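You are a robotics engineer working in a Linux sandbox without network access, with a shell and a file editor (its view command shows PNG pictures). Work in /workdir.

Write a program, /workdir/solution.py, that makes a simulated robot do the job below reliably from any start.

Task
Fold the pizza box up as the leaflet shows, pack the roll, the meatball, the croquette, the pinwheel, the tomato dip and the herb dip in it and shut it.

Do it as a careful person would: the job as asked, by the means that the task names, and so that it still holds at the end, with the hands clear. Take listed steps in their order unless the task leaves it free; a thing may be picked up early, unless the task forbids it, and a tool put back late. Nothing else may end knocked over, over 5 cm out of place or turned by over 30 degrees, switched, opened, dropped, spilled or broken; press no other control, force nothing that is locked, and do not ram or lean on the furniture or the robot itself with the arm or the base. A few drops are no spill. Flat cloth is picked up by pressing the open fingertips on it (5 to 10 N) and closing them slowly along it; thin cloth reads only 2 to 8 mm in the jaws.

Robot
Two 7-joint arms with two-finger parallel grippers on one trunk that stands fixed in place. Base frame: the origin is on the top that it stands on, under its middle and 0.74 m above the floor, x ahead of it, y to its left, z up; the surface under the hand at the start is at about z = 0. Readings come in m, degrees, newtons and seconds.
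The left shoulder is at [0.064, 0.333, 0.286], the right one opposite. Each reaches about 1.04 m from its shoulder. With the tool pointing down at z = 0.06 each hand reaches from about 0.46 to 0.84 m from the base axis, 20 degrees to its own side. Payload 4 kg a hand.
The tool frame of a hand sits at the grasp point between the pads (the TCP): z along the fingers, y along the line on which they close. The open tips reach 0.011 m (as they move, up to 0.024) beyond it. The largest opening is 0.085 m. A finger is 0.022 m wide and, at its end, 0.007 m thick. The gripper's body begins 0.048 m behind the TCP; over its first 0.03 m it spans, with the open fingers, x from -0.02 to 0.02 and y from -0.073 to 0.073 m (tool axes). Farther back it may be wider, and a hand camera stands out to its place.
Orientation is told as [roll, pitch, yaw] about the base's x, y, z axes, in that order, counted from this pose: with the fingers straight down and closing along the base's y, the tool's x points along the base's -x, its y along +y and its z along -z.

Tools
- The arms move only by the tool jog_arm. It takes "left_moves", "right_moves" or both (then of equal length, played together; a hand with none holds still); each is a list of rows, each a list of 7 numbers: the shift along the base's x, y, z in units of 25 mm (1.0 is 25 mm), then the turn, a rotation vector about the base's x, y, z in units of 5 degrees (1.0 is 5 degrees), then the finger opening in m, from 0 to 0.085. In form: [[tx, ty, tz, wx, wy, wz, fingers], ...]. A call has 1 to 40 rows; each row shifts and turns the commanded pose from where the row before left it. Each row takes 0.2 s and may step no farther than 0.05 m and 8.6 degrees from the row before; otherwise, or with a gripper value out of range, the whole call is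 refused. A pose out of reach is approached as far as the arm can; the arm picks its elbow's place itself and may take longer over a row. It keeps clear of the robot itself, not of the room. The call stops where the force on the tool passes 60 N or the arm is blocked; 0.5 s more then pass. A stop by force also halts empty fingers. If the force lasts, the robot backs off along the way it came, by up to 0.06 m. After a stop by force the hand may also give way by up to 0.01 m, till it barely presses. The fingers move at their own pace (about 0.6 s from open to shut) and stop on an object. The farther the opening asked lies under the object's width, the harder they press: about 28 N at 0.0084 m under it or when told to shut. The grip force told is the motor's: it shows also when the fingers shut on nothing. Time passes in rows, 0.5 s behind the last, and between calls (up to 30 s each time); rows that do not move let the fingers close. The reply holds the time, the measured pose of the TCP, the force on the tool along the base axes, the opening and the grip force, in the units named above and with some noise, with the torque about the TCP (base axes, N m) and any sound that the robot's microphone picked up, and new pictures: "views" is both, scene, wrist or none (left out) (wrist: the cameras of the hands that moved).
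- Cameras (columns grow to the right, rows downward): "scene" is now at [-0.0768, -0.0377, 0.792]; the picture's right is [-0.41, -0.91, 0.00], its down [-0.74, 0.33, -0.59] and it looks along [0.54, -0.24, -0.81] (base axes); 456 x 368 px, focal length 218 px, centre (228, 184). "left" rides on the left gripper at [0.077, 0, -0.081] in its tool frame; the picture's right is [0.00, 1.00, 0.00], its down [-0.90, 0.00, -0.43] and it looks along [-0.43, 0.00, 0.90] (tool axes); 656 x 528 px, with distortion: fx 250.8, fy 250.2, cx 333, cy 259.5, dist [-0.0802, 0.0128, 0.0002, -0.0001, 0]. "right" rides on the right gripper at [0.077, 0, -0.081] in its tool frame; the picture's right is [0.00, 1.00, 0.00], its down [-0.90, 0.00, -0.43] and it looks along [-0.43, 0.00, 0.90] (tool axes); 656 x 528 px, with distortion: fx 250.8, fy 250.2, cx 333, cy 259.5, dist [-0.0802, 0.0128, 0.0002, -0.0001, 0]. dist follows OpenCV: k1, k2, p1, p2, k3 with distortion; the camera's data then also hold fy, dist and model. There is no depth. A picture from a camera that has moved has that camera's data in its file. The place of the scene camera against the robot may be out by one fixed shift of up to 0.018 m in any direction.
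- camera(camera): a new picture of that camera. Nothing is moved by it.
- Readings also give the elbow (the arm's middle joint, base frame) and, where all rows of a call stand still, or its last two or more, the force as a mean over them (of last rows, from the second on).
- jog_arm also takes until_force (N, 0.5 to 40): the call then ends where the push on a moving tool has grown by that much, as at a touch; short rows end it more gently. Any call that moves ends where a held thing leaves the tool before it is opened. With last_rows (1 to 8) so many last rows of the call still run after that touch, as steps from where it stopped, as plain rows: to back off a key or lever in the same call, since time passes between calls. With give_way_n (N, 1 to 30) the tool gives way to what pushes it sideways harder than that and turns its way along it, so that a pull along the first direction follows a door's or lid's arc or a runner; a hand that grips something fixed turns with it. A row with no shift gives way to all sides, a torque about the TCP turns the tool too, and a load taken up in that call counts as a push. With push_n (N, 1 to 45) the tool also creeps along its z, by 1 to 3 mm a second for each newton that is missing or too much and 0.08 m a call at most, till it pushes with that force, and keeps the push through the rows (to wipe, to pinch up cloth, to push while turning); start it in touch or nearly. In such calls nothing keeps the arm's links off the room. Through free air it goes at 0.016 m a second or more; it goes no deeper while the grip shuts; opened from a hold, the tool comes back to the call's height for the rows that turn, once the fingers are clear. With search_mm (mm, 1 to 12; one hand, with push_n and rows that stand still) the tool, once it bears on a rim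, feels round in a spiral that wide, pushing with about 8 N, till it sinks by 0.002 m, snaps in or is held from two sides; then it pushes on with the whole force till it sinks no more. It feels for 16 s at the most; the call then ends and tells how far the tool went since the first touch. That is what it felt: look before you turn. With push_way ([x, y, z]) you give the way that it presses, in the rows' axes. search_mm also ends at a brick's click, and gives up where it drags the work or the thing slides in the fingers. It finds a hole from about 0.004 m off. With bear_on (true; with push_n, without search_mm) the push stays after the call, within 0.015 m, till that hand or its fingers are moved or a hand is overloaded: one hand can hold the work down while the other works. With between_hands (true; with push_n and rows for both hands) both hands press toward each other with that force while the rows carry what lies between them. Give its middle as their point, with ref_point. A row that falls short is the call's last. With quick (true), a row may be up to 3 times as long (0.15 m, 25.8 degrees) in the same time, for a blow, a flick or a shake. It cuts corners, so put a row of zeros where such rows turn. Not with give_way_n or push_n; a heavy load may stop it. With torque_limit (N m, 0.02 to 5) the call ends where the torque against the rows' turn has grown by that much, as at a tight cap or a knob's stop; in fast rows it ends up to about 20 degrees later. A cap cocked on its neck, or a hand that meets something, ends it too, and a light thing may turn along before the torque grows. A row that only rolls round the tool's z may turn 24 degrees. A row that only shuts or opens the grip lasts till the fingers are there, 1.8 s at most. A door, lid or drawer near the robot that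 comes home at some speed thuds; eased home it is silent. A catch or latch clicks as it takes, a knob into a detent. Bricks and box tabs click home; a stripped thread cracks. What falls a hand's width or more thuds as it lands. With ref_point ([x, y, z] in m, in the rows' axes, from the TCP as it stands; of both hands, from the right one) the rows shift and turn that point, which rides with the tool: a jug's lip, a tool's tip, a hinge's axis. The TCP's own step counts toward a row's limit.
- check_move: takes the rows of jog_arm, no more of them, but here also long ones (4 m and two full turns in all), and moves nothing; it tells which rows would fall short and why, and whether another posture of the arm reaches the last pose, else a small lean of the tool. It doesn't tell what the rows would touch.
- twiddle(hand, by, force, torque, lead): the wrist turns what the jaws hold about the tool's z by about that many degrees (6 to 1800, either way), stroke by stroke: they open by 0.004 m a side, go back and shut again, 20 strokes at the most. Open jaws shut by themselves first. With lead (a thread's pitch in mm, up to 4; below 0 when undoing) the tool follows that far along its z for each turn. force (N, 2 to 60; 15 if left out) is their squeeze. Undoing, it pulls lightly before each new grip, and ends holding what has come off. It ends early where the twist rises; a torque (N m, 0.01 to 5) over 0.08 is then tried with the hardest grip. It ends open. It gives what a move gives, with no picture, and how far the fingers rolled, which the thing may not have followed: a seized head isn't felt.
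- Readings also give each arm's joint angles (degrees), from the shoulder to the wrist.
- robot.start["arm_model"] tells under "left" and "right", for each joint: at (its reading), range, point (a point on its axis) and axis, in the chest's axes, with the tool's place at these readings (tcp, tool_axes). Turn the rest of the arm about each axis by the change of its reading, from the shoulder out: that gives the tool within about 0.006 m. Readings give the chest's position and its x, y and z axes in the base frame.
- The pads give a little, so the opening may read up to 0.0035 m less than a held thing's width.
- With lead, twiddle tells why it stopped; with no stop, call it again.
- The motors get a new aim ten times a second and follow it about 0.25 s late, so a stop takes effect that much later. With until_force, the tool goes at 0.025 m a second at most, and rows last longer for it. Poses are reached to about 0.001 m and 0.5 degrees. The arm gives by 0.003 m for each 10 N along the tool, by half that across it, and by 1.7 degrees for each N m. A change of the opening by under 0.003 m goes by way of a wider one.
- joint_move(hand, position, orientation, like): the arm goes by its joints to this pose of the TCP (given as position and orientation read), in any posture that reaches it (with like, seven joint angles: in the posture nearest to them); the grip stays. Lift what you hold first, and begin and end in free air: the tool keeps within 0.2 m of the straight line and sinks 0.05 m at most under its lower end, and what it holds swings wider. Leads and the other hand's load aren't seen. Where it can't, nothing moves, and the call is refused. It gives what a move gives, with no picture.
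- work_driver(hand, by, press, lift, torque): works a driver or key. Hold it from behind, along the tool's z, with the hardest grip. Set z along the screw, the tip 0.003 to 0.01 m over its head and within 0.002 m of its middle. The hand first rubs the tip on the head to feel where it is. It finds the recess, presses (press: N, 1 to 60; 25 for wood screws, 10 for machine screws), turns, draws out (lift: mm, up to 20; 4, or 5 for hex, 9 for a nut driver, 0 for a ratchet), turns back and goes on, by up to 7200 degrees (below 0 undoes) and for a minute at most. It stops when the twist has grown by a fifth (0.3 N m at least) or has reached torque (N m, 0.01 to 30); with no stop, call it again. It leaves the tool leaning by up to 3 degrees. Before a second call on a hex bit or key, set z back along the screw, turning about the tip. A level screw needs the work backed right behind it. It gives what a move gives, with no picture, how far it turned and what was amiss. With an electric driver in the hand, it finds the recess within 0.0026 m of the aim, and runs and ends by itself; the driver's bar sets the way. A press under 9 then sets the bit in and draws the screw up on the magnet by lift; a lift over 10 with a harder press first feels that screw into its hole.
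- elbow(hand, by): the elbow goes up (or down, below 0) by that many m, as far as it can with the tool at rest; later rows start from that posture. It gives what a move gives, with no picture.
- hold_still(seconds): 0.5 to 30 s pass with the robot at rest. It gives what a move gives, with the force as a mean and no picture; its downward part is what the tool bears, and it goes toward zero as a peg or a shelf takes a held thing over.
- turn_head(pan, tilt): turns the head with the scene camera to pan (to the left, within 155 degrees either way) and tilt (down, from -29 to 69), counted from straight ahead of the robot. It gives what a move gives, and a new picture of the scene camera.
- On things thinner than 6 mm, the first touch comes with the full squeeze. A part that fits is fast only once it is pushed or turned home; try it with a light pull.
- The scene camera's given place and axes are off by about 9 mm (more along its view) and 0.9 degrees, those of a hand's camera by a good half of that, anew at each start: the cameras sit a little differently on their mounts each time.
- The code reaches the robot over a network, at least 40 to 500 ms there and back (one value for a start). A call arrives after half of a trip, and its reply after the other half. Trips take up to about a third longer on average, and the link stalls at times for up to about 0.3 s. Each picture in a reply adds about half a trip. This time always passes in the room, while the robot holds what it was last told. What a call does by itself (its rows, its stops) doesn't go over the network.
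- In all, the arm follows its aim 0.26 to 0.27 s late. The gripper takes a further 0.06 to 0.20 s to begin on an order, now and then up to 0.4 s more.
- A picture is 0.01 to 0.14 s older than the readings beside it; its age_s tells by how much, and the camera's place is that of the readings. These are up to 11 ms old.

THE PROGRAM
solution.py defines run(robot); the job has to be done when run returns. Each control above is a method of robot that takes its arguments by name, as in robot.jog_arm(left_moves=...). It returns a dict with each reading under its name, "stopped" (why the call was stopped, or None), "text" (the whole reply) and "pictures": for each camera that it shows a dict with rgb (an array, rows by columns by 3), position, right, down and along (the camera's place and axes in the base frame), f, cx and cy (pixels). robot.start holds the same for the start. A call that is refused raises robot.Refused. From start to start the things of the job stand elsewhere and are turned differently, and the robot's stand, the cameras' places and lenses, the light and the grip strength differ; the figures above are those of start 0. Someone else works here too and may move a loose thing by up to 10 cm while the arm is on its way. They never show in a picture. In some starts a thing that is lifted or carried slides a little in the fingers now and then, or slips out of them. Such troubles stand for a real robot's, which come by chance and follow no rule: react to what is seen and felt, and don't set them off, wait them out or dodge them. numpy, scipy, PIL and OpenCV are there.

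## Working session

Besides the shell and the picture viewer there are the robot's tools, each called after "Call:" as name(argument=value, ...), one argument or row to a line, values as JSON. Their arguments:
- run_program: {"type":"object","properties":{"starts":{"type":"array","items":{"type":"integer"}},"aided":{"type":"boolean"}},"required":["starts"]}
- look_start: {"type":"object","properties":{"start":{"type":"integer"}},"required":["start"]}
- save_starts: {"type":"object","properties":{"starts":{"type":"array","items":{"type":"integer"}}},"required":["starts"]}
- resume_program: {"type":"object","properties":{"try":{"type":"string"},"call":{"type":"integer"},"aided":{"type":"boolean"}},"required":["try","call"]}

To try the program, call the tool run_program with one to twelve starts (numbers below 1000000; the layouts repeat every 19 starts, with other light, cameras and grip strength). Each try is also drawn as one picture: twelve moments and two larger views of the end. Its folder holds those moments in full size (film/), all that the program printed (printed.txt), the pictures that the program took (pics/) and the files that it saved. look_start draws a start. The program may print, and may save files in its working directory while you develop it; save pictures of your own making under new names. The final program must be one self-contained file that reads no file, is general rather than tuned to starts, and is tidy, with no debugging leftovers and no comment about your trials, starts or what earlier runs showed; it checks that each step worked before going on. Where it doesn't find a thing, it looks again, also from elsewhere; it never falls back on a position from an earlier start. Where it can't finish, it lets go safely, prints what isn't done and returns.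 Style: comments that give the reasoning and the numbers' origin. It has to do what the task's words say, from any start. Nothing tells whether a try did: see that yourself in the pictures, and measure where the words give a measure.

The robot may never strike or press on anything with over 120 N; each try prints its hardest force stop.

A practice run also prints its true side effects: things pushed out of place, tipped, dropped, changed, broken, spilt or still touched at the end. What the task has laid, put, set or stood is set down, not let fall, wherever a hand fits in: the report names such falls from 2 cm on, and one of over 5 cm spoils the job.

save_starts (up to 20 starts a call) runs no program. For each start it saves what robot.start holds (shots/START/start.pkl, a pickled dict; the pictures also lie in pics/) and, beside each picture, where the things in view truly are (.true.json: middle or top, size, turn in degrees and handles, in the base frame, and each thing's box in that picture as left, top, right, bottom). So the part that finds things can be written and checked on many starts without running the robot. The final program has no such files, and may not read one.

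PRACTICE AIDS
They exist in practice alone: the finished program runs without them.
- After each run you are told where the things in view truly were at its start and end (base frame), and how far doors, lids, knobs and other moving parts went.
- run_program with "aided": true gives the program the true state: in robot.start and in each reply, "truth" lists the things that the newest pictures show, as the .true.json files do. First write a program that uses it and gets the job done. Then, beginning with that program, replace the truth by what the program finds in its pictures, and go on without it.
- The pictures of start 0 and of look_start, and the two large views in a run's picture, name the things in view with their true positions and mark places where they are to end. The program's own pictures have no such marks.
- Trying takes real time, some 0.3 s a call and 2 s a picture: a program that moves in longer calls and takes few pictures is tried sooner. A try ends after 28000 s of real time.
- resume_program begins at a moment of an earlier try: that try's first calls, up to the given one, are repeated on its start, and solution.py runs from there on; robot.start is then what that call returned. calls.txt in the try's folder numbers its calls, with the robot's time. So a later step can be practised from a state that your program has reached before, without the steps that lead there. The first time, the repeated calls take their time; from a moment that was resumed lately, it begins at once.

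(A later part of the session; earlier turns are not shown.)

```bash
cd /workdir && cat src/g_steps.py src/h_plan.py
```

```text
# ---------------------------------------------------------------- the steps, as poses in the box's own frame
#
# A crease that is folded to some angle and let go rests at about 0.61 of it less 7 degrees. So a panel that is to
# stand upright by itself has to be folded to about 160 degrees.

BLANK = Box()
HOVER = 75.0
SIDES = [name + " side" for name in HANDS]
EARS = ["%s %s ear" % (name, end) for name in HANDS for end in ("front", "back")]
WINGS = [name + " wing" for name in HANDS]
WALLS_UP = dict.fromkeys(SIDES + EARS, 88.0)
FRONT_LOCKED = {**dict.fromkeys(SIDES + EARS[::2], 89.0), "front wall": 89.3, "wall top": 85.0, "inner wall": 94.0}
# Where each thing goes in the box, and the direction across its grip. The inside measures 166 by 116.
SLOTS = {"tomato dip": ((0, 30), 90), "herb dip": ((0, -26), 90), "roll": ((-58, -26), 0),
         "meatball": ((-58, 33), 0), "croquette": ((58, 33), 0), "pinwheel": ((58, -26), 0)}


def thinned(poses):
    """Enough of the poses to tell the room that they need."""
    kept = []
    for pose in poses[-1:] + poses:
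        if all(norm(pose.tip - other.tip) + 4 * norm(turn_between(pose.R, other.R)) > 40 for other in kept):
            kept.append(pose)
    return stack(kept)


class Route:
    """One way for the working hand to do a step: lists of poses, and what they were made from."""

    def __init__(self, *legs, crease=None, camera=None, grip=None):
        self.legs, self.crease, self.camera, self.grip = legs, crease, camera, grip


class Step:
    """A piece of work.

    action: the name of the method of Job that does it. routes: a list of them, or one list for each hand.
    helps: what the other hand may do meanwhile, as a list of choices for the whole route or as one list for each leg;
    a choice is a list of poses. folds: how the card is expected to rest afterwards. hover: a safe height.
    """

    def __init__(self, name, action, routes, helps, folds, hover=HOVER, subject=None):
        self.name, self.action, self.helps, self.folds = name, action, helps, folds
        self.hover, self.subject = hover, subject
        self.routes = routes if isinstance(routes, dict) else dict.fromkeys(HANDS, routes)
        self.help_poses = [stack([stack(poses + [raised(poses[0], hover)]) for poses in choices]) for choices in helps]
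        self.key_poses, self.fitting = {}, {}
        for route in set(sum(self.routes.values(), [])):
            legs = [[raised(leg[0], hover), raised(leg[-1], hover)] + leg for leg in route.legs]
            self.key_poses[route] = [thinned(leg) for leg in (legs if len(helps) > 1 else [sum(legs, [])])]
            # Whether the two hands keep clear of each other doesn't depend on where the box stands.
            self.fitting[route] = [gaps(hand_balls(choices), as_obstacle(hand_balls(keys))).min(-1) > 0
                                   for choices, keys in zip(self.help_poses, self.key_poses[route])]


def pusher(frame, camera, out, z, lean=2.0):
    """Shut fingers whose leading lower edge lies `out` from the crease and `z` over the table."""
    return frame.pose(vec(out, 0, z) + turn(Y, lean) @ X * 11, down(camera, lean))


def hook(frame, camera, out, z, lean, w):
    """Open fingers across the crease, with the end of the outer pad at `out` and `z`.

    An open finger curls up when its back is loaded, so only its pad may push.
    """
    return frame.pose(vec(out, 0, z) - turn(Y, lean) @ X * w / 2, down(camera, lean), w)


def hold(u, v, z, lean, toward, camera=0, w=0.0):
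    """Fingertips that stand on the card with their lower edge."""
    return Pose(vec(u, v, z + 11 * sind(lean)), down(toward + camera, lean, toward), w)


def holds(spots, *states):
    """Ways to hold the card down at these spots that keep clear of its raised panels in all these states."""
    card = np.vstack([BLANK.folded(folds).balls(8) for folds in states])
    poses = [hold(u, v, CARD, *way) for u, v in spots
             for way in itertools.product((12, 25, 36), range(0, 360, 30), (0, 180))]
    return [[pose] for pose, gap in zip(poses, gaps(hand_balls(stack(poses)), card)) if gap > 4]


def prising(name, length, angle, places, beyond=()):
    """Routes that get under a panel's edge and push it up to that angle; `beyond` adds points (out, z)."""
    rising = [((length - 4) * cosd(a) + 1.5 * sind(a), max(2, length * sind(a) - 10.5))
              for a in np.linspace(18, angle, angle // 9)]
    return [Route([pusher(BLANK.crease(name, along), camera, *point) for point in [(length + 7, 3), *rising, *beyond]],
                  crease=BLANK.crease(name, along), camera=camera) for along in places for camera in (0, 180)]


def side_step(hand):
    name = hand + " side"
    # The ears meet the table as the side comes over, and stay splayed.
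    folds = {name: 89, hand + " front ear": -30, hand + " back ear": -30}
    return Step("fold up the " + name, "fold_side", prising(name, 39.5, 90, [0], [(-20, 27), (-27, 20), (-30, 14.5)]),
                [holds([(u * SIDE[hand], 0) for u in (0, 30, 55)], dict.fromkeys(SIDES, 90))], folds, subject=name)


def ear_step(name):
    side, end = -SIDE[name.split()[0]], np.sign(PANELS[name].outward)
    hinge = vec(96.5 * side, PANELS[name].hinge[1], 7)

    def stroke(camera, angles):
        """The fingers touch the ear 33 from its crease; shut, they measure 22 by 23.

        Halfway they rise, which lifts the ear over the slot in the floor where it would catch.
        """
        return [Pose(hinge + 33 * vec(-side * sind(a), end * cosd(a), 0) + np.interp(a, (65, 125, 160), (0, 18, 0)) * Z
                     + (11 * abs(sind(a)) + 11.5 * abs(cosd(a)) + 1.5) * vec(side * cosd(a), end * sind(a), 0),
                     down(camera), 0.0) for a in angles]

    routes = [Route(stroke(camera, np.linspace(-55, 175, 24)), stroke(camera, np.linspace(175, 70, 10)))
              for camera in range(0, 360, 90)]
    spots = [(-40 * side, 20), (-40 * side, -20), (0, -25 * end)]
    return Step("fold in the " + name, "fold_ear", routes, [holds(spots, WALLS_UP, dict.fromkeys(SIDES, 90))],
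                {name: 89, PANELS[name].parent: 82}, subject=name)


def straighten_step(hand):
    name = hand + " side"
    routes = [Route([pusher(BLANK.crease(name, along), camera, out, 22) for out in (24, -2, 15)])
              for along in (-30, 30) for camera in (0, 180)]
    spots = [(40 * SIDE[hand], 20), (40 * SIDE[hand], -20), (0, 25), (0, -25)]
    return Step("straighten the " + name, "straighten", routes, [holds(spots, WALLS_UP)], {name: 89}, subject=name)


def front_steps():
    frame = BLANK.crease("front wall")
    helps = [holds([(0, 10), (0, 35), (-40, 25), (40, 25)], WALLS_UP)]
    # Pushing the inner wall's edge only curls it. So it is prised up, and a leaning finger reaches under it.
    lift = [(88, 5, 30), (64, 5, 30)] + [(62 * cosd(a) + 1.5 * sind(a), 1.5 + 58 * sind(a), min(30, (90 - a) / 2))
                                         for a in range(10, 91, 10)]
    routes = [Route([pusher(frame, camera, 92, 0), pusher(frame, camera, 55, 50)],
                    [hook(frame, across, *point, 50) for point in lift], crease=frame.child((21.3, 0)), camera=camera)
              for camera in (0, 180) for across in (90, 270)]
    raising = Step("raise the front wall", "raise_front", routes, helps,
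                   {"front wall": 28, "wall top": 20, "inner wall": 2}, 100)

    # Shut fingers roll the inner wall over the ears and down inside. Then the jaws take both walls and squeeze them
    # together at their feet; squeezed higher up, the inner wall would ride up out of reach of the slots.
    roll = [(88, 25), (60, 35), (40, 57), (7, 61), (-10, 59), (-22, 50), (-30, 41), (-37, 31), (-35, 22), (-28, 14),
            (-22, 11), (-34, 22), (-30, 66), (-3, 95)]
    pinch = [(50, 90, 30, 70), (50, 25, 30, 70), (25, 27, 30, 70), (2, 37, 30, 70), (2, 37, 30, 36), (2, 32, 15, 33),
             (2, 27, 5, 30), (2, 20, 0, 24), (2, 10, 0, 24), (2, 11, 0, 17), (1, 13, 0, 10), (-3, 15, 0, 0)]
    routes = [Route([hook(frame, camera, *point, 0, 0) for point in roll],
                    [hook(frame, camera, *point) for point in pinch], crease=frame, camera=camera) for camera in (90, 270)]
    return [[raising], [Step("roll the front wall over and lock it", "lock_front", routes, helps, FRONT_LOCKED, 100)]]


def loosening_steps():
    """Once the lid is in the air nothing backs its creases, so they are started while it still lies on the table."""
    steps = [Step("start the crease of the " + name, "loosen", prising(name, 32, 66, [-15, 15]),
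                  [holds([(u * SIDE[hand], 198) for u in (0, 45)], WALLS_UP)], {name: 25}, subject=name)
             for hand, name in zip(HANDS, WINGS)]
    return steps + [Step("start the crease of the flap", "loosen", prising("flap", 32, 66, [0]),
                         [holds([(0, 150), (0, 180)], WALLS_UP)], {"flap": 31}, subject="flap")]


def on_lid(slope, reach, depth=0.0):
    """The point (v, z) that lies `reach` along the lid and `depth` outside it, when the lid rises at that slope."""
    wall = min(slope - 8, 90)
    return vec(74.7 + 40 * cosd(wall) + reach * cosd(slope) + depth * sind(slope),
               1.5 + 40 * sind(wall) + reach * sind(slope) - depth * cosd(slope))


def lid_steps():
    frame = BLANK.crease("back wall")
    # The holding hand leans out over the front wall, away from where the lid swings.
    helps = [[[hold(u, -27, CARD, *way)] for u in (-35, 0, 35)
              for way in itertools.product((30, 37), (245, 270, 295), (0, 180))]]

    def grip(camera, slope, pull, bearing, w=0, back=0, out=19):
        """A grip on the flap, whose crease is 183 from the back wall's. The pull keeps the lid's own crease straight."""
        return frame.pose(vec((183 + pull) * cosd(slope) + out * cosd(bearing) + back, 0,
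                              1.5 + (183 + pull) * sind(slope) + out * sind(bearing)), down(camera, 90 - bearing), w)

    take = [(0, 0, 55, 36, 8, 45), (0, 0, 55, 36, 6), (0, 0, 55, 36, 0, 20)]
    swing = [(0, 0, 55), (3, 6, 55), (10, 8, 55), (20, 8, 60), (30, 8, 68), (40, 6, 76), (55, 4, 88), (72, 3, 100),
             (90, 3, 114), (75, 2, 120), (60, 2, 126), (45, 2, 130), (32, 2, 132), (45, 2, 115), (47, 2, 100)]
    routes = [Route(*([grip(camera, *point) for point in leg] for leg in (take, swing))) for camera in (90, 270)]
    back_wall = Step("raise the back wall", "raise_back", routes, helps, {"back wall": 39, "lid": 1, "flap": 51})

    def jaw(camera, slope, short, w):
        """The outer pad behind the lid, `short` of its far end."""
        wall = min(slope, 90)
        return hook(frame, camera, 40 * cosd(wall) + (143 - short) * cosd(slope) + 1.5 * sind(slope),
                    1.5 + 40 * sind(wall) + (143 - short) * sind(slope) - 1.5 * cosd(slope), 35, w)

    # One pad tips the lid forward till the flap lies against the other, and the jaws then fold it flat.
    tip_over = [(30, 6, 85), (45, 8, 85), (60, 12, 85), (75, 20, 85), (92, 30, 85), (105, 38, 85), (120, 45, 85)]
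    squeeze = [(120, 63.5, 85), (115, 61, 76), (105, 48.5, 56), (88, 38, 34), (70, 28, 18), (57, 26, 2)]
    routes = [Route([hook(frame, camera, 180, 140, 35, 85), hook(frame, camera, 178, 90, 35, 85)]
                    + [jaw(camera, *point) for point in tip_over], [jaw(camera, *point) for point in squeeze])
              for camera in (90, 270)]
    return [[back_wall], [Step("fold the flap", "fold_flap", routes, helps, {"back wall": 43, "lid": 10, "flap": 96})]]


def on_wing(side, camera, slope, out, reach=100, deep=30):
    """Shut fingers beside the raised lid. They overlap its crease, so they fold the wing no farther than square."""
    v, z = on_lid(slope, reach)
    return pusher(BLANK.child((93.5 * side, v), 90 - 90 * side), camera, out - deep * sind(8), z - deep, 8)


def on_corner(side, camera, slope, reach, out, drop=0):
    """Open fingers, one beside a wing and one behind the lid."""
    v, z = on_lid(slope, reach, 1.5)
    tilt = turn(vec(0, cosd(38), -sind(38)), 11.5 * side)
    across = tilt @ X * side * OPEN
    return Pose(vec(side * (93.5 + out) - across[0], v, z - drop) + across / 2 + tilt @ Y * 11, tilt @ down(camera), OPEN)


def wings_step():
    squeezes = [[on_wing(side, camera, *point) for point in ((49, 60), (49, 35), (50, 5), (52, -9))]
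                for side in (1, -1) for camera in (0, 180)]
    return Step("fold in the wings", "fold_wings", [Route(leg) for leg in squeezes], [squeezes],
                dict.fromkeys(WINGS, 48), 110)


def closing_steps():
    # The wings spring out past the walls, so both hands keep them pressed in while the lid comes down.
    over = [(38, 150, 26, 10), (45, 143, 26, 16), (60, 143, 26, 18), (75, 143, 26, 20), (90, 120, 26), (105, 114, 26),
            (120, 108, 26), (130, 105, 26)]
    slopes = (130, 138, 146, 154, 163)
    routes = [Route([on_corner(side, camera, *point) for point in over],
                    [on_corner(side, camera, slope, 105, out)
                     for slope, out in [(130, 26), (130, 5), *zip(slopes, [-9] * 5), (163, 6)]])
              for side in (1, -1) for camera in (90, 270)]
    front_holds = [[hold(u, -75 + 11 * cosd(lean), 43, lean, 270)] for u in (-30, 30) for lean in (14, 24)]
    squeezes = [[on_wing(side, camera, slope, out, 105, 24)
                 for slope, out in [(130, 30), (130, 5), *zip(slopes, [-6] * 5), (163, 10)]]
                for side in (1, -1) for camera in (0, 180)]
    tuck = Step("tuck in the wings", "tuck_wings", routes, [front_holds, squeezes],
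                {"back wall": 90, "lid": 70, **dict.fromkeys(WINGS, 87)}, 170)
    routes = [Route([pusher(BLANK.child((0, 0), 90), camera, *on_lid(slope, 132, 1.5), 0)
                     for slope in (145, 158, 166, 170, 175, 180, 184)]) for camera in (0, 180)]
    return [tuck, Step("press the lid shut", "shut_lid", routes, [], {"lid": 91}, 140)]


def grips(name):
    """Ways to hold a thing, in a frame at its foot: upright first, and leaning where an arm needs that."""
    kind = KINDS[name]
    # The fingertips stay over the tray's rim.
    return [hold(-6 * sind(lean), 0, 12.5 - kind.foot, lean, 0, camera, kind.width)
            for lean, camera in ((0, 0), (18, 0), (18, 180))]


def packing_step(name, spot, yaw, usable):
    """`usable` lists for each hand the grips with which it can pick the thing up."""
    routes = {hand: [Route([Frame((*spot, CARD), yaw + half).pose(*grip)], grip=grip) for grip in usable[hand]
                     for half in (0, 180)] for hand in HANDS}
    return Step("pack the " + name, "pack", routes, [], {}, 90, subject=name)


def folding_steps():
    """In the leaflet's order; within a group the order is free."""
    return [[side_step(hand) for hand in HANDS], [ear_step(name) for name in EARS],
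            [straighten_step(hand) for hand in HANDS], *front_steps(), loosening_steps(), *lid_steps(), [wings_step()]]


# ---------------------------------------------------------------- where to do each step

NEEDED = 10.0  # The margin that a plan leaves, since the box creeps by some mm under each fold.
AMPLE = 25.0
Choice = namedtuple("Choice", "margin hand route helps")


def choices(arms, step, box, avoid):
    """For each hand and route, the margin with which the step can be done, and that of each help."""
    if step.action == "pack":
        avoid = box.balls()
    ranked = [(min(arms.ease(hand, box.pose(*keys), avoid).min() for keys in step.key_poses[route]), hand, route)
              for hand in HANDS for route in step.routes[hand]]
    helpers = {}
    for ease, hand, route in sorted(ranked, key=lambda entry: -entry[0]):
        helps = []
        for phase, poses in enumerate(step.help_poses if ease > 0 else ()):
            if (hand, phase) not in helpers:
                poses = box.pose(*poses)
                # A hand that holds the card down needs table under it, and an arm that isn't soft from stretching.
                backed = np.minimum(arms.room.inside(arms.room.table, poses.tip) - 10,
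                                    (800 - norm((poses.tip - SHOULDER[OTHER[hand]])[..., :2])) / 3)
                backed[poses.tip[..., 2] > 15] = np.inf
                helpers[hand, phase] = (np.minimum(arms.ease(OTHER[hand], poses, avoid), backed).min(-1),
                                        postures(OTHER[hand], poses)[1])
            margins, balls = helpers[hand, phase]
            margins = np.where(step.fitting[route][phase], margins, -99)
            margins[margins > 0] = np.minimum(margins[margins > 0], gaps(
                balls[margins > 0], swept(hand, box.pose(*step.key_poses[route][phase]))).min(-1))
            helps.append(margins)
        yield ease, Choice(min([ease] + [margins.max() for margins in helps]), hand, route, helps)


def best_margin(arms, step, box, avoid):
    best = -99.0
    for ease, choice in choices(arms, step, box, avoid):
        best = max(best, choice.margin)
        if best >= min(ease, AMPLE):
            break
    return best


class Ways:
    """The places to which the box can be slid from where it stands, and the ways there."""

    def __init__(self, room, box, avoid):
        self.room, self.avoid = room, avoid
        points = box.at((0, 0), 0).points()
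        cells = np.round(points / (22, 22, 30))
        self.points = np.vstack([points[np.unique(cells, axis=0, return_index=True)[1]], *box.at((0, 0), 0).outlines()])
        # A flat blank offers no hold to turn it by.
        turns = np.arange(0, 360, 6) if wall_grips(box) else [0]
        start = vec(*box.origin[:2], box.yaw)
        axes = [np.arange(low + (value - low) % 20, high, 20) for value, low, high in
                zip(start, np.minimum(start[:2] - 1, (120, -520)), np.maximum(start[:2] + 1, (540, 520)))]
        self.nodes = np.stack(np.meshgrid(*axes, box.yaw + np.array(turns), indexing="ij"), -1)
        numbers = np.arange(self.nodes.size // 3).reshape(self.nodes.shape[:3])
        self.spaces = np.concatenate([self.space(sheet.reshape(-1, 3)) for sheet in self.nodes])
        self.nodes = self.nodes.reshape(-1, 3)
        first = self.nearest(start)
        costs = np.where(self.spaces < min(self.spaces[first], 4) - 4, np.inf, 1 + np.maximum(20 - self.spaces, 0) ** 2 / 16)
        padded = np.pad(np.pad(numbers, [(1, 1), (1, 1), (0, 0)], "edge"), [(0, 0), (0, 0), (1, 1)], "wrap")
        links = []
        for shift in list(itertools.product((0, 1, 2), repeat=3))[:13]:
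            a, b = numbers.ravel(), padded[tuple(slice(k, k + n) for k, n in zip(shift, numbers.shape))].ravel()
            usable = np.isfinite(costs[a] + costs[b]) & (a != b) & (len(turns) > 1 or shift[2] == 1)
            a, b = a[usable], b[usable]
            links.append((self.apart(self.nodes[a], self.nodes[b]) * (costs[a] + costs[b]) / 2, a, b))
        lengths, a, b = map(np.concatenate, zip(*links))
        self.lengths, self.before = dijkstra(sparse.csr_matrix((lengths, (a, b)), (len(costs),) * 2), False, first, True)

    @staticmethod
    def apart(a, b):
        """Between places (x, y, yaw); a degree moves the card by about 2.5."""
        return np.hypot(norm((a - b)[..., :2]), 2.5 * wrap((a - b)[..., 2]))

    def nearest(self, place):
        return np.argmin(self.apart(self.nodes, place))

    def space(self, places):
        """For each place, how far the card is from all else and from hanging too far over the table's edge."""
        points = self.points @ np.swapaxes(turn(Z, places[:, 2]), 1, 2) + (places * vec(1, 1, 0))[:, None]
        low, high = points[:, self.points[:, 2] < 45], points[:, self.points[:, 2] > 25]
        spaces = [self.room.space(low), self.room.clearance(high), self.room.inside(self.room.table, low) + 110,
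                  self.room.inside(self.room.table, np.stack([places, points.mean(1)], 1)) - 65]
        spaces += [norm((low - ball[:3])[..., :2]) - ball[3] for ball in self.avoid]
        return np.hstack(spaces).min(1)

    def between(self, a, b):
        return np.linspace(a, np.r_[b[:2], a[2] + wrap(b[2] - a[2])], int(self.apart(a, b) / 8) + 2)

    def to(self, goal):
        """Close places along a way to the goal that runs straight wherever there is room."""
        chain = [self.nearest(goal)]
        if np.isinf(self.lengths[chain[0]]):
            raise Failed("no free way for the box")
        while self.before[chain[0]] >= 0:
            chain.insert(0, self.before[chain[0]])
        stops, way, here = np.vstack([self.nodes[chain], goal]), [self.nodes[chain[:1]]], 0
        spaces = np.minimum(self.space(stops), 18)
        while here < len(stops) - 1:
            there = next((k for k in range(len(stops) - 1, here + 1, -1)
                          if self.space(self.between(stops[here], stops[k])).min() > spaces[here:k + 1].min() - 1), here + 1)
            way.append(self.between(stops[here], stops[there])[1:])
            here = there
        return np.vstack(way)


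def wall_grips(box):
    """Ways to take hold of the walls that stand upright, in the box's own frame."""
    walls = [name for name in SIDES if box.folds[name] > 65] + ["front wall"] * int(box.folds["inner wall"] > 80)
    return [BLANK.crease(name, along).pose((-3.4 * (name == "front wall"), 0, 15 + lean / 5), down(camera, lean, toward),
                                           26 + 80 * abs(cosd(box.folds[name])))
            for name in walls for along in (0, -45, 45) for camera in (90, 270)
            for lean, toward in ((0, 0), (20, 90), (20, 270))]


def run_at(arms, groups, box, avoid):
    """The steps that can be done one after the other with the box at this place, and a score for the place."""
    done, least = [], AMPLE
    for group in groups:
        margins = np.array([best_margin(arms, step, box, avoid) for step in group])
        able = margins >= NEEDED
        if group[-1].action == "shut_lid" and not able.all():
            # The box isn't to be moved once it is packed.
            able[:] = False
        done += [step for step, can in zip(group, able) if can]
        least = margins[able].min(initial=least)
        if not able.all():
            return done, len(done) + .4 * np.clip(1 + (margins[~able] - NEEDED) / 60, 0, 1).mean() + .4 * least / AMPLE
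        for step in group:
            box = box.folded(step.folds)
    return done, len(done) + .4 * least / AMPLE


def plan_stations(arms, groups, box, avoid):
    """Places for the box, each with the way there and as long a run of steps as the two arms can do there."""
    stations, random = [], np.random.default_rng(0)
    way, steps = vec(*box.origin[:2], box.yaw)[None], []
    # The blank may lie partly under an arm's foot, where it can't be folded.
    if min(norm(box.points() - ball[:3]).min() - ball[3] for ball in BODY) > 0:
        steps = run_at(arms, groups, box, avoid)[0]
    while True:
        stations.append((box, way, steps))
        for step in steps:
            box = box.folded(step.folds)
        groups = [rest for rest in ([step for step in group if step not in steps] for group in groups) if rest]
        if not groups:
            return stations
        ways, tried = Ways(arms.room, box, avoid), {}
        open_places = np.flatnonzero(np.isfinite(ways.lengths) & (ways.spaces > 12))
        # Random places first, then ever closer neighbours of the best.
        for count, parents, spread in ((160, 0, 0), (10, 6, 80), (10, 3, 45), (10, 2, 30), (10, 1, 30)):
            best = sorted(tried, key=lambda node: -tried[node][1])[:parents]
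            for near in [open_places[ways.apart(ways.nodes[open_places], ways.nodes[node]) < spread]
                         for node in best] or [open_places]:
                for node in random.permutation(np.setdiff1d(near, list(tried)))[:count]:
                    steps, score = run_at(arms, groups, box.at(ways.nodes[node, :2], ways.nodes[node, 2]), avoid)
                    tried[node] = steps, score - min(ways.lengths[node], 3000) / 10000 + min(ways.spaces[node], 30) / 150
        node = max(tried, key=lambda node: tried[node][1] + 9 * bool(tried[node][0]), default=None)
        if node is None or not tried[node][0]:
            raise Failed("there is no place where the arms can " + groups[0][0].name)
        way, steps = ways.to(ways.nodes[node]), tried[node][0]
        box = box.at(ways.nodes[node, :2], ways.nodes[node, 2])
```

```bash
cd /workdir && cat src/i_worker.py
```

```text
# ---------------------------------------------------------------- looking, moving about and handling things

HIGH = 350.0
# Places (x, y toward the arm's own side, the camera's side) from which the hands look over the table.
PARKED = (340, 400, -90)
INNER_LOOKOUTS = [PARKED, (450, 250, 10), (380, -60, -90), (250, -20, 180), (450, 60, 60)]
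OUTER_LOOKOUTS = [(330, 650, -90), (170, 640, 90)]


def lookout(hand, x, y, camera):
    return Pose(vec(x, y * SIDE[hand], HIGH), down(camera * SIDE[hand]), 0.0)


class Worker:
    """The robot with what it knows of the table, and the moves that all steps are made of."""

    def __init__(self, robot):
        self.robot, self.room = robot, Room()
        self.arms = Arms(robot, self.room)
        self.mounts, self.things, self.packed = {}, {}, []
        self.box = BLANK
        self.fixed = {}  # The folds that are locked.
        self.hover = HIGH
        self.holder = None  # The hand that has to stay where it is.

    def view(self, camera):
        return View(self.robot.camera(camera=camera)["pictures"][camera], self.mounts[camera],
                    np.vstack([BODY] + [self.arms.balls(hand) for hand in HANDS]))

    def tour(self, hand, places):
        """Views from those of the places that the room allows; the hand ends parked."""
        views = []
        for pose in [lookout(hand, *place) for place in places]:
            if self.arms.ease(hand, [pose])[0] > 0:
                self.approach(hand, pose)
                views.append(self.view(hand))
        self.approach(hand, lookout(hand, *PARKED))
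        return views

    def survey(self):
        """Find the blank, correct the cameras by it, find the things and map the table."""
        arms, raising = self.arms, {}
        for hand in HANDS:
            # Farther than 540 from its shoulder an arm can't get its hand that high.
            outward = (arms.told[hand].tip - SHOULDER[hand]) * vec(1, 1, 0)
            raising[hand] = [shifted(raised(arms.told[hand], HIGH), -unit(outward) * max(0, norm(outward) - 540))._replace(w=0)]
        arms.trace_both(raising, pace=12)
        for _ in range(3):
            self.mounts = {camera: Mount(camera) for camera in HANDS + ("scene",)}
            for hand in HANDS:
                self.tour(hand, [])
            arms.reply = self.robot.turn_head(pan=0, tilt=62)
            tours = [self.tour(hand, INNER_LOOKOUTS) for hand in HANDS] + [[self.view("scene")]]
            views = sum(tours, [])
            for tour in tours[:2]:
                sight_fingertips(tour)
            for view in views:
                view.mask_robot()
            box, met = fit_box(search_box(BLANK, [tour[0] for tour in tours]), views, 8, RIGID, calibrate=True)
            if met > .8:
                break
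        else:
            raise Failed("the flat blank was not found")
        self.box = Box(box.origin, box.yaw)
        self.room.survey(views, self.box, {})
        for hand in HANDS:
            if self.box.origin[1] * SIDE[hand] > 0:
                views += self.tour(hand, OUTER_LOOKOUTS)
        self.things = self.find(views, dict.fromkeys(KINDS, (self.box.origin, 450)))
        if "croquette" in self.things:
            # Drawings on the leaflet are as brown as most of the food, but none is as orange as the croquette.
            tray = self.things["croquette"].origin, 115
            self.things.update(self.find(views, {name: tray for name in KINDS if KINDS[name].foot}))
        for name in KINDS.keys() - self.things.keys():
            self.seek(name, self.box.origin)
        self.room.survey(views, self.box, self.things)

    def find(self, views, near):
        """The places beside the box of those things in `near` that the views show."""
        card = self.box.points()
        return find_things(views, near, lambda point: norm(card - point).min() > 15
                           and self.room.inside(self.room.table, point) > 0)

    def seek(self, name, point):
        """Look for a thing from all sides."""
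        for hand in HANDS:
            self.tour(hand, [])
        views = sum((self.tour(hand, OUTER_LOOKOUTS + INNER_LOOKOUTS) for hand in HANDS), [self.view("scene")])
        near = {other: (frame.origin, 5) for other, frame in self.things.items() if other not in self.packed}
        found = self.find(views, {**near, name: (point, 150)})
        if name not in found:
            raise Failed("the %s was not found" % name)
        self.things[name] = found[name]

    def spot(self, name, hand):
        """Correct a thing's place by this hand's camera; returns whether it was seen."""
        found = pinpoint(self.view(hand), name, self.things[name].origin,
                         [frame.origin for other, frame in self.things.items() if other != name])
        self.things[name] = found or self.things[name]
        return bool(found)

    def look(self, expected=None, doubt=4.0):
        """Fit the box to new pictures; `expected` has the folds that should have changed. Returns all folds."""
        before = self.box
        self.box = recognise(before, expected or {}, self.fixed, [self.view(camera) for camera in self.mounts], doubt)
        if norm(self.box.origin - before.origin) + 2 * abs(wrap(self.box.yaw - before.yaw)) > 15 + 3 * doubt:
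            raise Failed("the box is not where it was")
        return self.box.folds

    def placed(self, poses):
        return [self.box.pose(*pose) for pose in poses]

    def thing_balls(self, *but, packed=False):
        return np.array([(*frame.origin[:2], 8, KINDS[name].length / 2 + 4) for name, frame in self.things.items()
                         if name not in but and (packed or name not in self.packed)]).reshape(-1, 4)

    def rise(self, hand):
        arms = self.arms
        pose = arms.told[hand]._replace(tip=arms.measured(hand).tip)
        if self.holder == hand:
            # The push is taken off along the way it came, so that the card isn't dragged.
            self.holder = None
            arms.trace(hand, [pose], pace=4, rest=0)
        pose = arms.told[hand]
        heights = [z for z in (self.hover, (self.hover + HOVER) / 2) if arms.ease(hand, [raised(pose, z)])[0] > 0]
        if pose.tip[2] < (heights + [HOVER])[0] - 1:
            arms.move(hand, raised(pose, (heights + [HOVER])[0]))

    def make_way(self, hand, needed):
        """Take this hand aside if it is near the balls `needed`."""
        if gaps(self.arms.balls(hand)[:, :3], needed) < 35:
            try:
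                self.retreat(hand, needed, 70)
            except Blocked:
                self.retreat(OTHER[hand], needed, 200)
                self.retreat(hand, needed, 70)

    def retreat(self, hand, needed, distance):
        """Take a hand about that far from the balls `needed`, from the other arm and from the box."""
        arms = self.arms
        self.rise(hand)
        needed = np.vstack([needed, arms.balls(OTHER[hand]), self.box.balls()])
        places = [Frame(SHOULDER[hand][:2], yaw).pose((r, 0, z), down(camera), arms.told[hand].w)
                  for yaw in range(-90, 91, 15) for r in (270, 340, 410, 480) for z in (130, 220, 330)
                  for camera in (-120, -60, 0, 60, 120)]
        places = [place for place, ease in zip(places, arms.ease(hand, places)) if ease > 15]
        joints, balls, _ = postures(hand, places)
        merit = np.minimum([gaps(some, needed) for some in balls], distance)
        merit -= np.abs(joints - arms.joints(hand)).max(1) / 10
        arms.travel(hand, [places[k] for k in np.argsort(-merit)[:40]], HOVER, [self.box.balls()])

    def approach(self, hand, pose):
        """Bring a hand to hover over a pose."""
        arms, goal = self.arms, raised(pose, self.hover)
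        self.rise(hand)
        if self.holder != OTHER[hand]:
            self.make_way(OTHER[hand], swept(hand, [pose, goal]))
        if abs(arms.told[hand].w - pose.w) > 1:
            arms.move(hand, arms.told[hand]._replace(w=pose.w), rest=2)
        floor = min(goal.tip[2], arms.told[hand].tip[2])
        try:
            arms.travel(hand, [goal], floor, [self.box.balls()])
        except Blocked:
            self.retreat(OTHER[hand], swept(hand, [pose, goal]), 200)
            arms.travel(hand, [goal], floor, [self.box.balls()])

    def press(self, hand, pose, force):
        """Press straight down at the pose with that force.

        The arm gives by 1 for each 1 to 4.5 N, and as it does it shoves sideways, where it is softer still.
        """
        aim = shifted(pose, -force / 4.5 * Z)
        for _ in range(8):
            self.arms.trace(hand, [aim], pace=4, rest=3)
            excess = self.arms.force(hand) - force * Z
            if norm(excess) < 1.5 + .07 * force:
                break
            aim = shifted(aim, np.clip(excess / vec(2, 2, 2.8), -8, 8))
            if norm(aim.tip - pose.tip) > 31:
                # Any farther from its aim, the arm would count as blocked.
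                break
        if excess[2] < -.6 * force:
            raise Failed("the hand met nothing to press on")

    def bear_on(self, hand, local, force):
        """Set a hand on the box at a pose in the box's frame, after a last look, and press."""
        self.approach(hand, self.box.pose(*local))
        self.look()
        self.arms.move(hand, shifted(self.box.pose(*local), 4 * Z))
        self.press(hand, self.box.pose(*local), force)
        self.holder = hand

    def follow(self, grips, way):
        """The hand and grip that can follow the box farthest along the way, and how many of its places that is."""
        best = []
        for hand, grip in itertools.product(HANDS, grips):
            poses = stack([Frame(place[:2], place[2]).pose(*grip) for place in way])
            eases = np.minimum.accumulate(np.minimum(*(self.arms.ease(hand, raised(poses, z), self.thing_balls())
                                                       for z in (0, HOVER))))
            count = np.sum(eases > 3)
            merit = min(eases[count - 1], AMPLE) - 100 * (1 + grip.R[2, 2]) - norm(grip.tip - vec(0, 60, 0)) / 30
            best.append((count, merit, hand, grip))
        count, _, hand, grip = max(best, key=lambda entry: entry[:2])
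        if count < 2:
            raise Failed("no hand can move the box")
        return hand, grip, count

    def move_box(self, goal):
        """Slide the box over the table to the place (x, y, yaw)."""
        arms, self.hover = self.arms, HOVER
        for _ in range(10):
            card = self.box.at((0, 0), 0).balls()
            grips = [grip for grip in wall_grips(self.box) if gaps(hand_balls(stack([grip, raised(grip, HOVER)])), card).min() > 5]
            here = vec(*self.box.origin[:2], self.box.yaw)
            goal = goal if grips else np.r_[goal[:2], here[2]]
            if Ways.apart(here, goal) < 7:
                return
            way = Ways(self.room, self.box, self.thing_balls()).to(goal)
            for hand in HANDS:
                self.rise(hand)
            if not grips:
                self.drag(way[:9])
                continue
            hand, grip, count = self.follow(grips, way)
            boxes = [self.box.at(place[:2], place[2]) for place in way[:count]]
            poses = [box.pose(grip.tip, grip.R) for box in boxes]
            self.make_way(OTHER[hand], np.vstack([swept(hand, poses[::-6])] + [box.balls()[::3] for box in boxes[::-6]]))
            self.approach(hand, self.box.pose(*grip))
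            self.look()
            arms.move(hand, self.box.pose(*grip))
            if arms.grip(hand, 0) < 1.5:
                raise Failed("the fingers missed the wall")
            arms.trace(hand, poses[1:], pace=14)
            arms.grip(hand, 26)
            self.box = boxes[-1]
            self.rise(hand)
            self.look(doubt=8)
        raise Failed("the box does not follow")

    def drag(self, way):
        """Drag the flat blank under the fingertips, which slip so that it follows 0.7 of their stroke."""
        stroke = (way[-1] - way[0]) * vec(1, 1, 0) / .7
        grips = [hold(u, v, CARD, lean, toward, camera, 60) for u, v in ((0, 0), (0, 30), (0, -30), (45, 0), (-45, 0))
                 for lean, camera in ((0, 0), (20, 0), (20, 180)) for toward in range(0, 360, 45)]
        hand, grip, count = self.follow(grips, np.linspace(way[0], way[0] + stroke, 9))
        stroke *= (count - 1) / 8
        self.make_way(OTHER[hand], swept(hand, [shifted(self.box.pose(*grip), stroke * t) for t in (0, 1)]))
        self.bear_on(hand, grip, 25)
        self.arms.trace(hand, [shifted(self.arms.told[hand], stroke)], pace=8)
        self.box = self.box.at(self.box.origin + .7 * stroke, self.box.yaw)
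        self.rise(hand)
        self.look(doubt=15)

    def grasp(self, name, hand, grip, place=None):
        """The best pose for that grip on a thing where it lies, or at another place, and its margin."""
        place, kind = place or self.things[name], KINDS[name]
        poses = [with_opening(place.child((0, 0), yaw).pose(*grip), kind.width + 16)
                 for yaw in range(0, 360, 15 if kind.width == kind.length else 180)]
        avoid = np.vstack([self.thing_balls(name, packed=True), self.box.balls(8)])
        # The map is too coarse for the last 30 down to the tray.
        margins = np.min([self.arms.ease(hand, raised(stack(poses), z), avoid) for z in (45, 90)]
                         + [gaps(hand_balls(stack(poses)), avoid) + 15], 0)
        roll = postures(hand, poses)[0][:, 6]
        best = np.argmax(np.minimum(margins, 15) - np.abs(roll) / 100 - np.abs(roll - self.arms.joints(hand)[6]) / 50)
        return poses[best], margins[best]

    def usable_grips(self, name, place=None):
        """For each hand the grips with which it can take a thing: the upright one if possible."""
        upright, *leaning = grips(name)
        return {hand: [upright] if self.grasp(name, hand, upright, place)[1] > 5 else
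                [grip for grip in leaning if self.grasp(name, hand, grip, place)[1] > 5] for hand in HANDS}

    def lower(self, hand, pose, force, pace):
        """Go down toward the pose till something is touched; returns whether it was."""
        start = self.arms.told[hand]
        count = min(int(norm(pose.tip - start.tip) / pace) + 1, 40)
        return bool(self.arms.send({hand: [blend(start, pose, (k + 1) / count) for k in range(count)]}, until_force=force))

    def check_held(self, hand, name):
        if not KINDS[name].width - 12 < self.arms.measured(hand).w < KINDS[name].length + 5:
            raise Failed("the %s is not between the fingers" % name)

    def pick_up(self, name, hand, grip):
        for _ in range(4):
            self.approach(hand, self.grasp(name, hand, grip)[0])
            if not self.spot(name, hand):
                self.seek(name, self.things[name].origin)
                self.approach(hand, self.grasp(name, hand, grip)[0])
                self.spot(name, hand)
            pose, margin = self.grasp(name, hand, grip)
            if margin < 0:
                raise Failed("the %s is out of this hand's reach" % name)
            here = self.arms.told[hand]
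            if norm((pose.tip - here.tip)[:2]) < 10 and norm(turn_between(here.R, pose.R)) < 70:
                break
        else:
            raise Failed("the %s does not stay in one place" % name)
        self.arms.move(hand, raised(pose, 45))
        if self.lower(hand, pose, 5, 4):
            raise Failed("the fingers came down on something")
        self.arms.grip(hand, 0)
        self.check_held(hand, name)
        self.arms.load = hand, name, self.arms.told[hand]

    def carry(self, goal):
        """Take the load to over the goal. It stays as low as it can, where a slip does little harm."""
        arms, (hand, name, _) = self.arms, self.arms.load
        goal = with_opening(goal, 0)
        way = arms.way(hand, [raised(pose, HOVER) for pose in (arms.told[hand], arms.told[hand], goal)])
        tops = np.vstack([self.box.points(), COARSE.points()[self.room.heights > 0]
                          + Z * self.room.heights[self.room.heights > 0, None]]
                         + [ball[:3] + turn(Z, np.arange(0, 360, 45)) @ vec(20, 0, 30) for ball in self.thing_balls(name)])
        avoid = np.vstack([arms.balls(OTHER[hand]), self.box.balls()])
        gone = np.r_[0, np.cumsum(norm(np.diff(way.tip, axis=0)))]
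        options = []
        for bend in itertools.product(range(-150, 151, 50), repeat=2):
            tips = way.tip * vec(1, 1, 0) + sind(180 * gone / max(gone[-1], 1))[:, None] * vec(*bend, 0)
            # The thing hangs 12.5 under the fingertips and passes 13 over whatever lies within 55 of them.
            needed = np.array([tops[norm((tops - tip)[:, :2]) < 55, 2].max(initial=0) for tip in tips]) + 25.5
            tips[:, 2] = (needed - norm(tips[:, None] - tips)).max(1)
            margin = arms.ease(hand, way._replace(tip=tips), avoid).min()
            options.append((min(margin, 8) * 50 - tips[:, 2].mean() - norm(vec(*bend)) / 10, margin, tips))
        _, margin, tips = max(options, key=lambda option: option[0])
        if margin > 0:
            arms.trace(hand, [Pose(tip, R, 0) for tip, R in zip(tips, way.R)], pace=16, rest=0)
        else:
            self.approach(hand, goal)
        self.check_held(hand, name)

    def set_down(self, pose):
        """Lower the load at the pose until it stands, and let go."""
        arms, (hand, name, _) = self.arms, self.arms.load
        pose = with_opening(pose, 0)
        arms.move(hand, raised(pose, arms.told[hand].tip[2]))
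        if self.lower(hand, shifted(pose, 9 * Z), 6, 5) and arms.told[hand].tip[2] > pose.tip[2] + 18:
            raise Failed("something is in the way of the " + name)
        self.lower(hand, shifted(pose, -7 * Z), 2.5, 1.2)
        self.check_held(hand, name)
        arms.load = None
        self.things[name] = Frame((*pose.tip[:2], KINDS[name].foot), azimuth(pose.R[:, 0]))
        arms.grip(hand, arms.measured(hand).w + 11)
        self.rise(hand)
```

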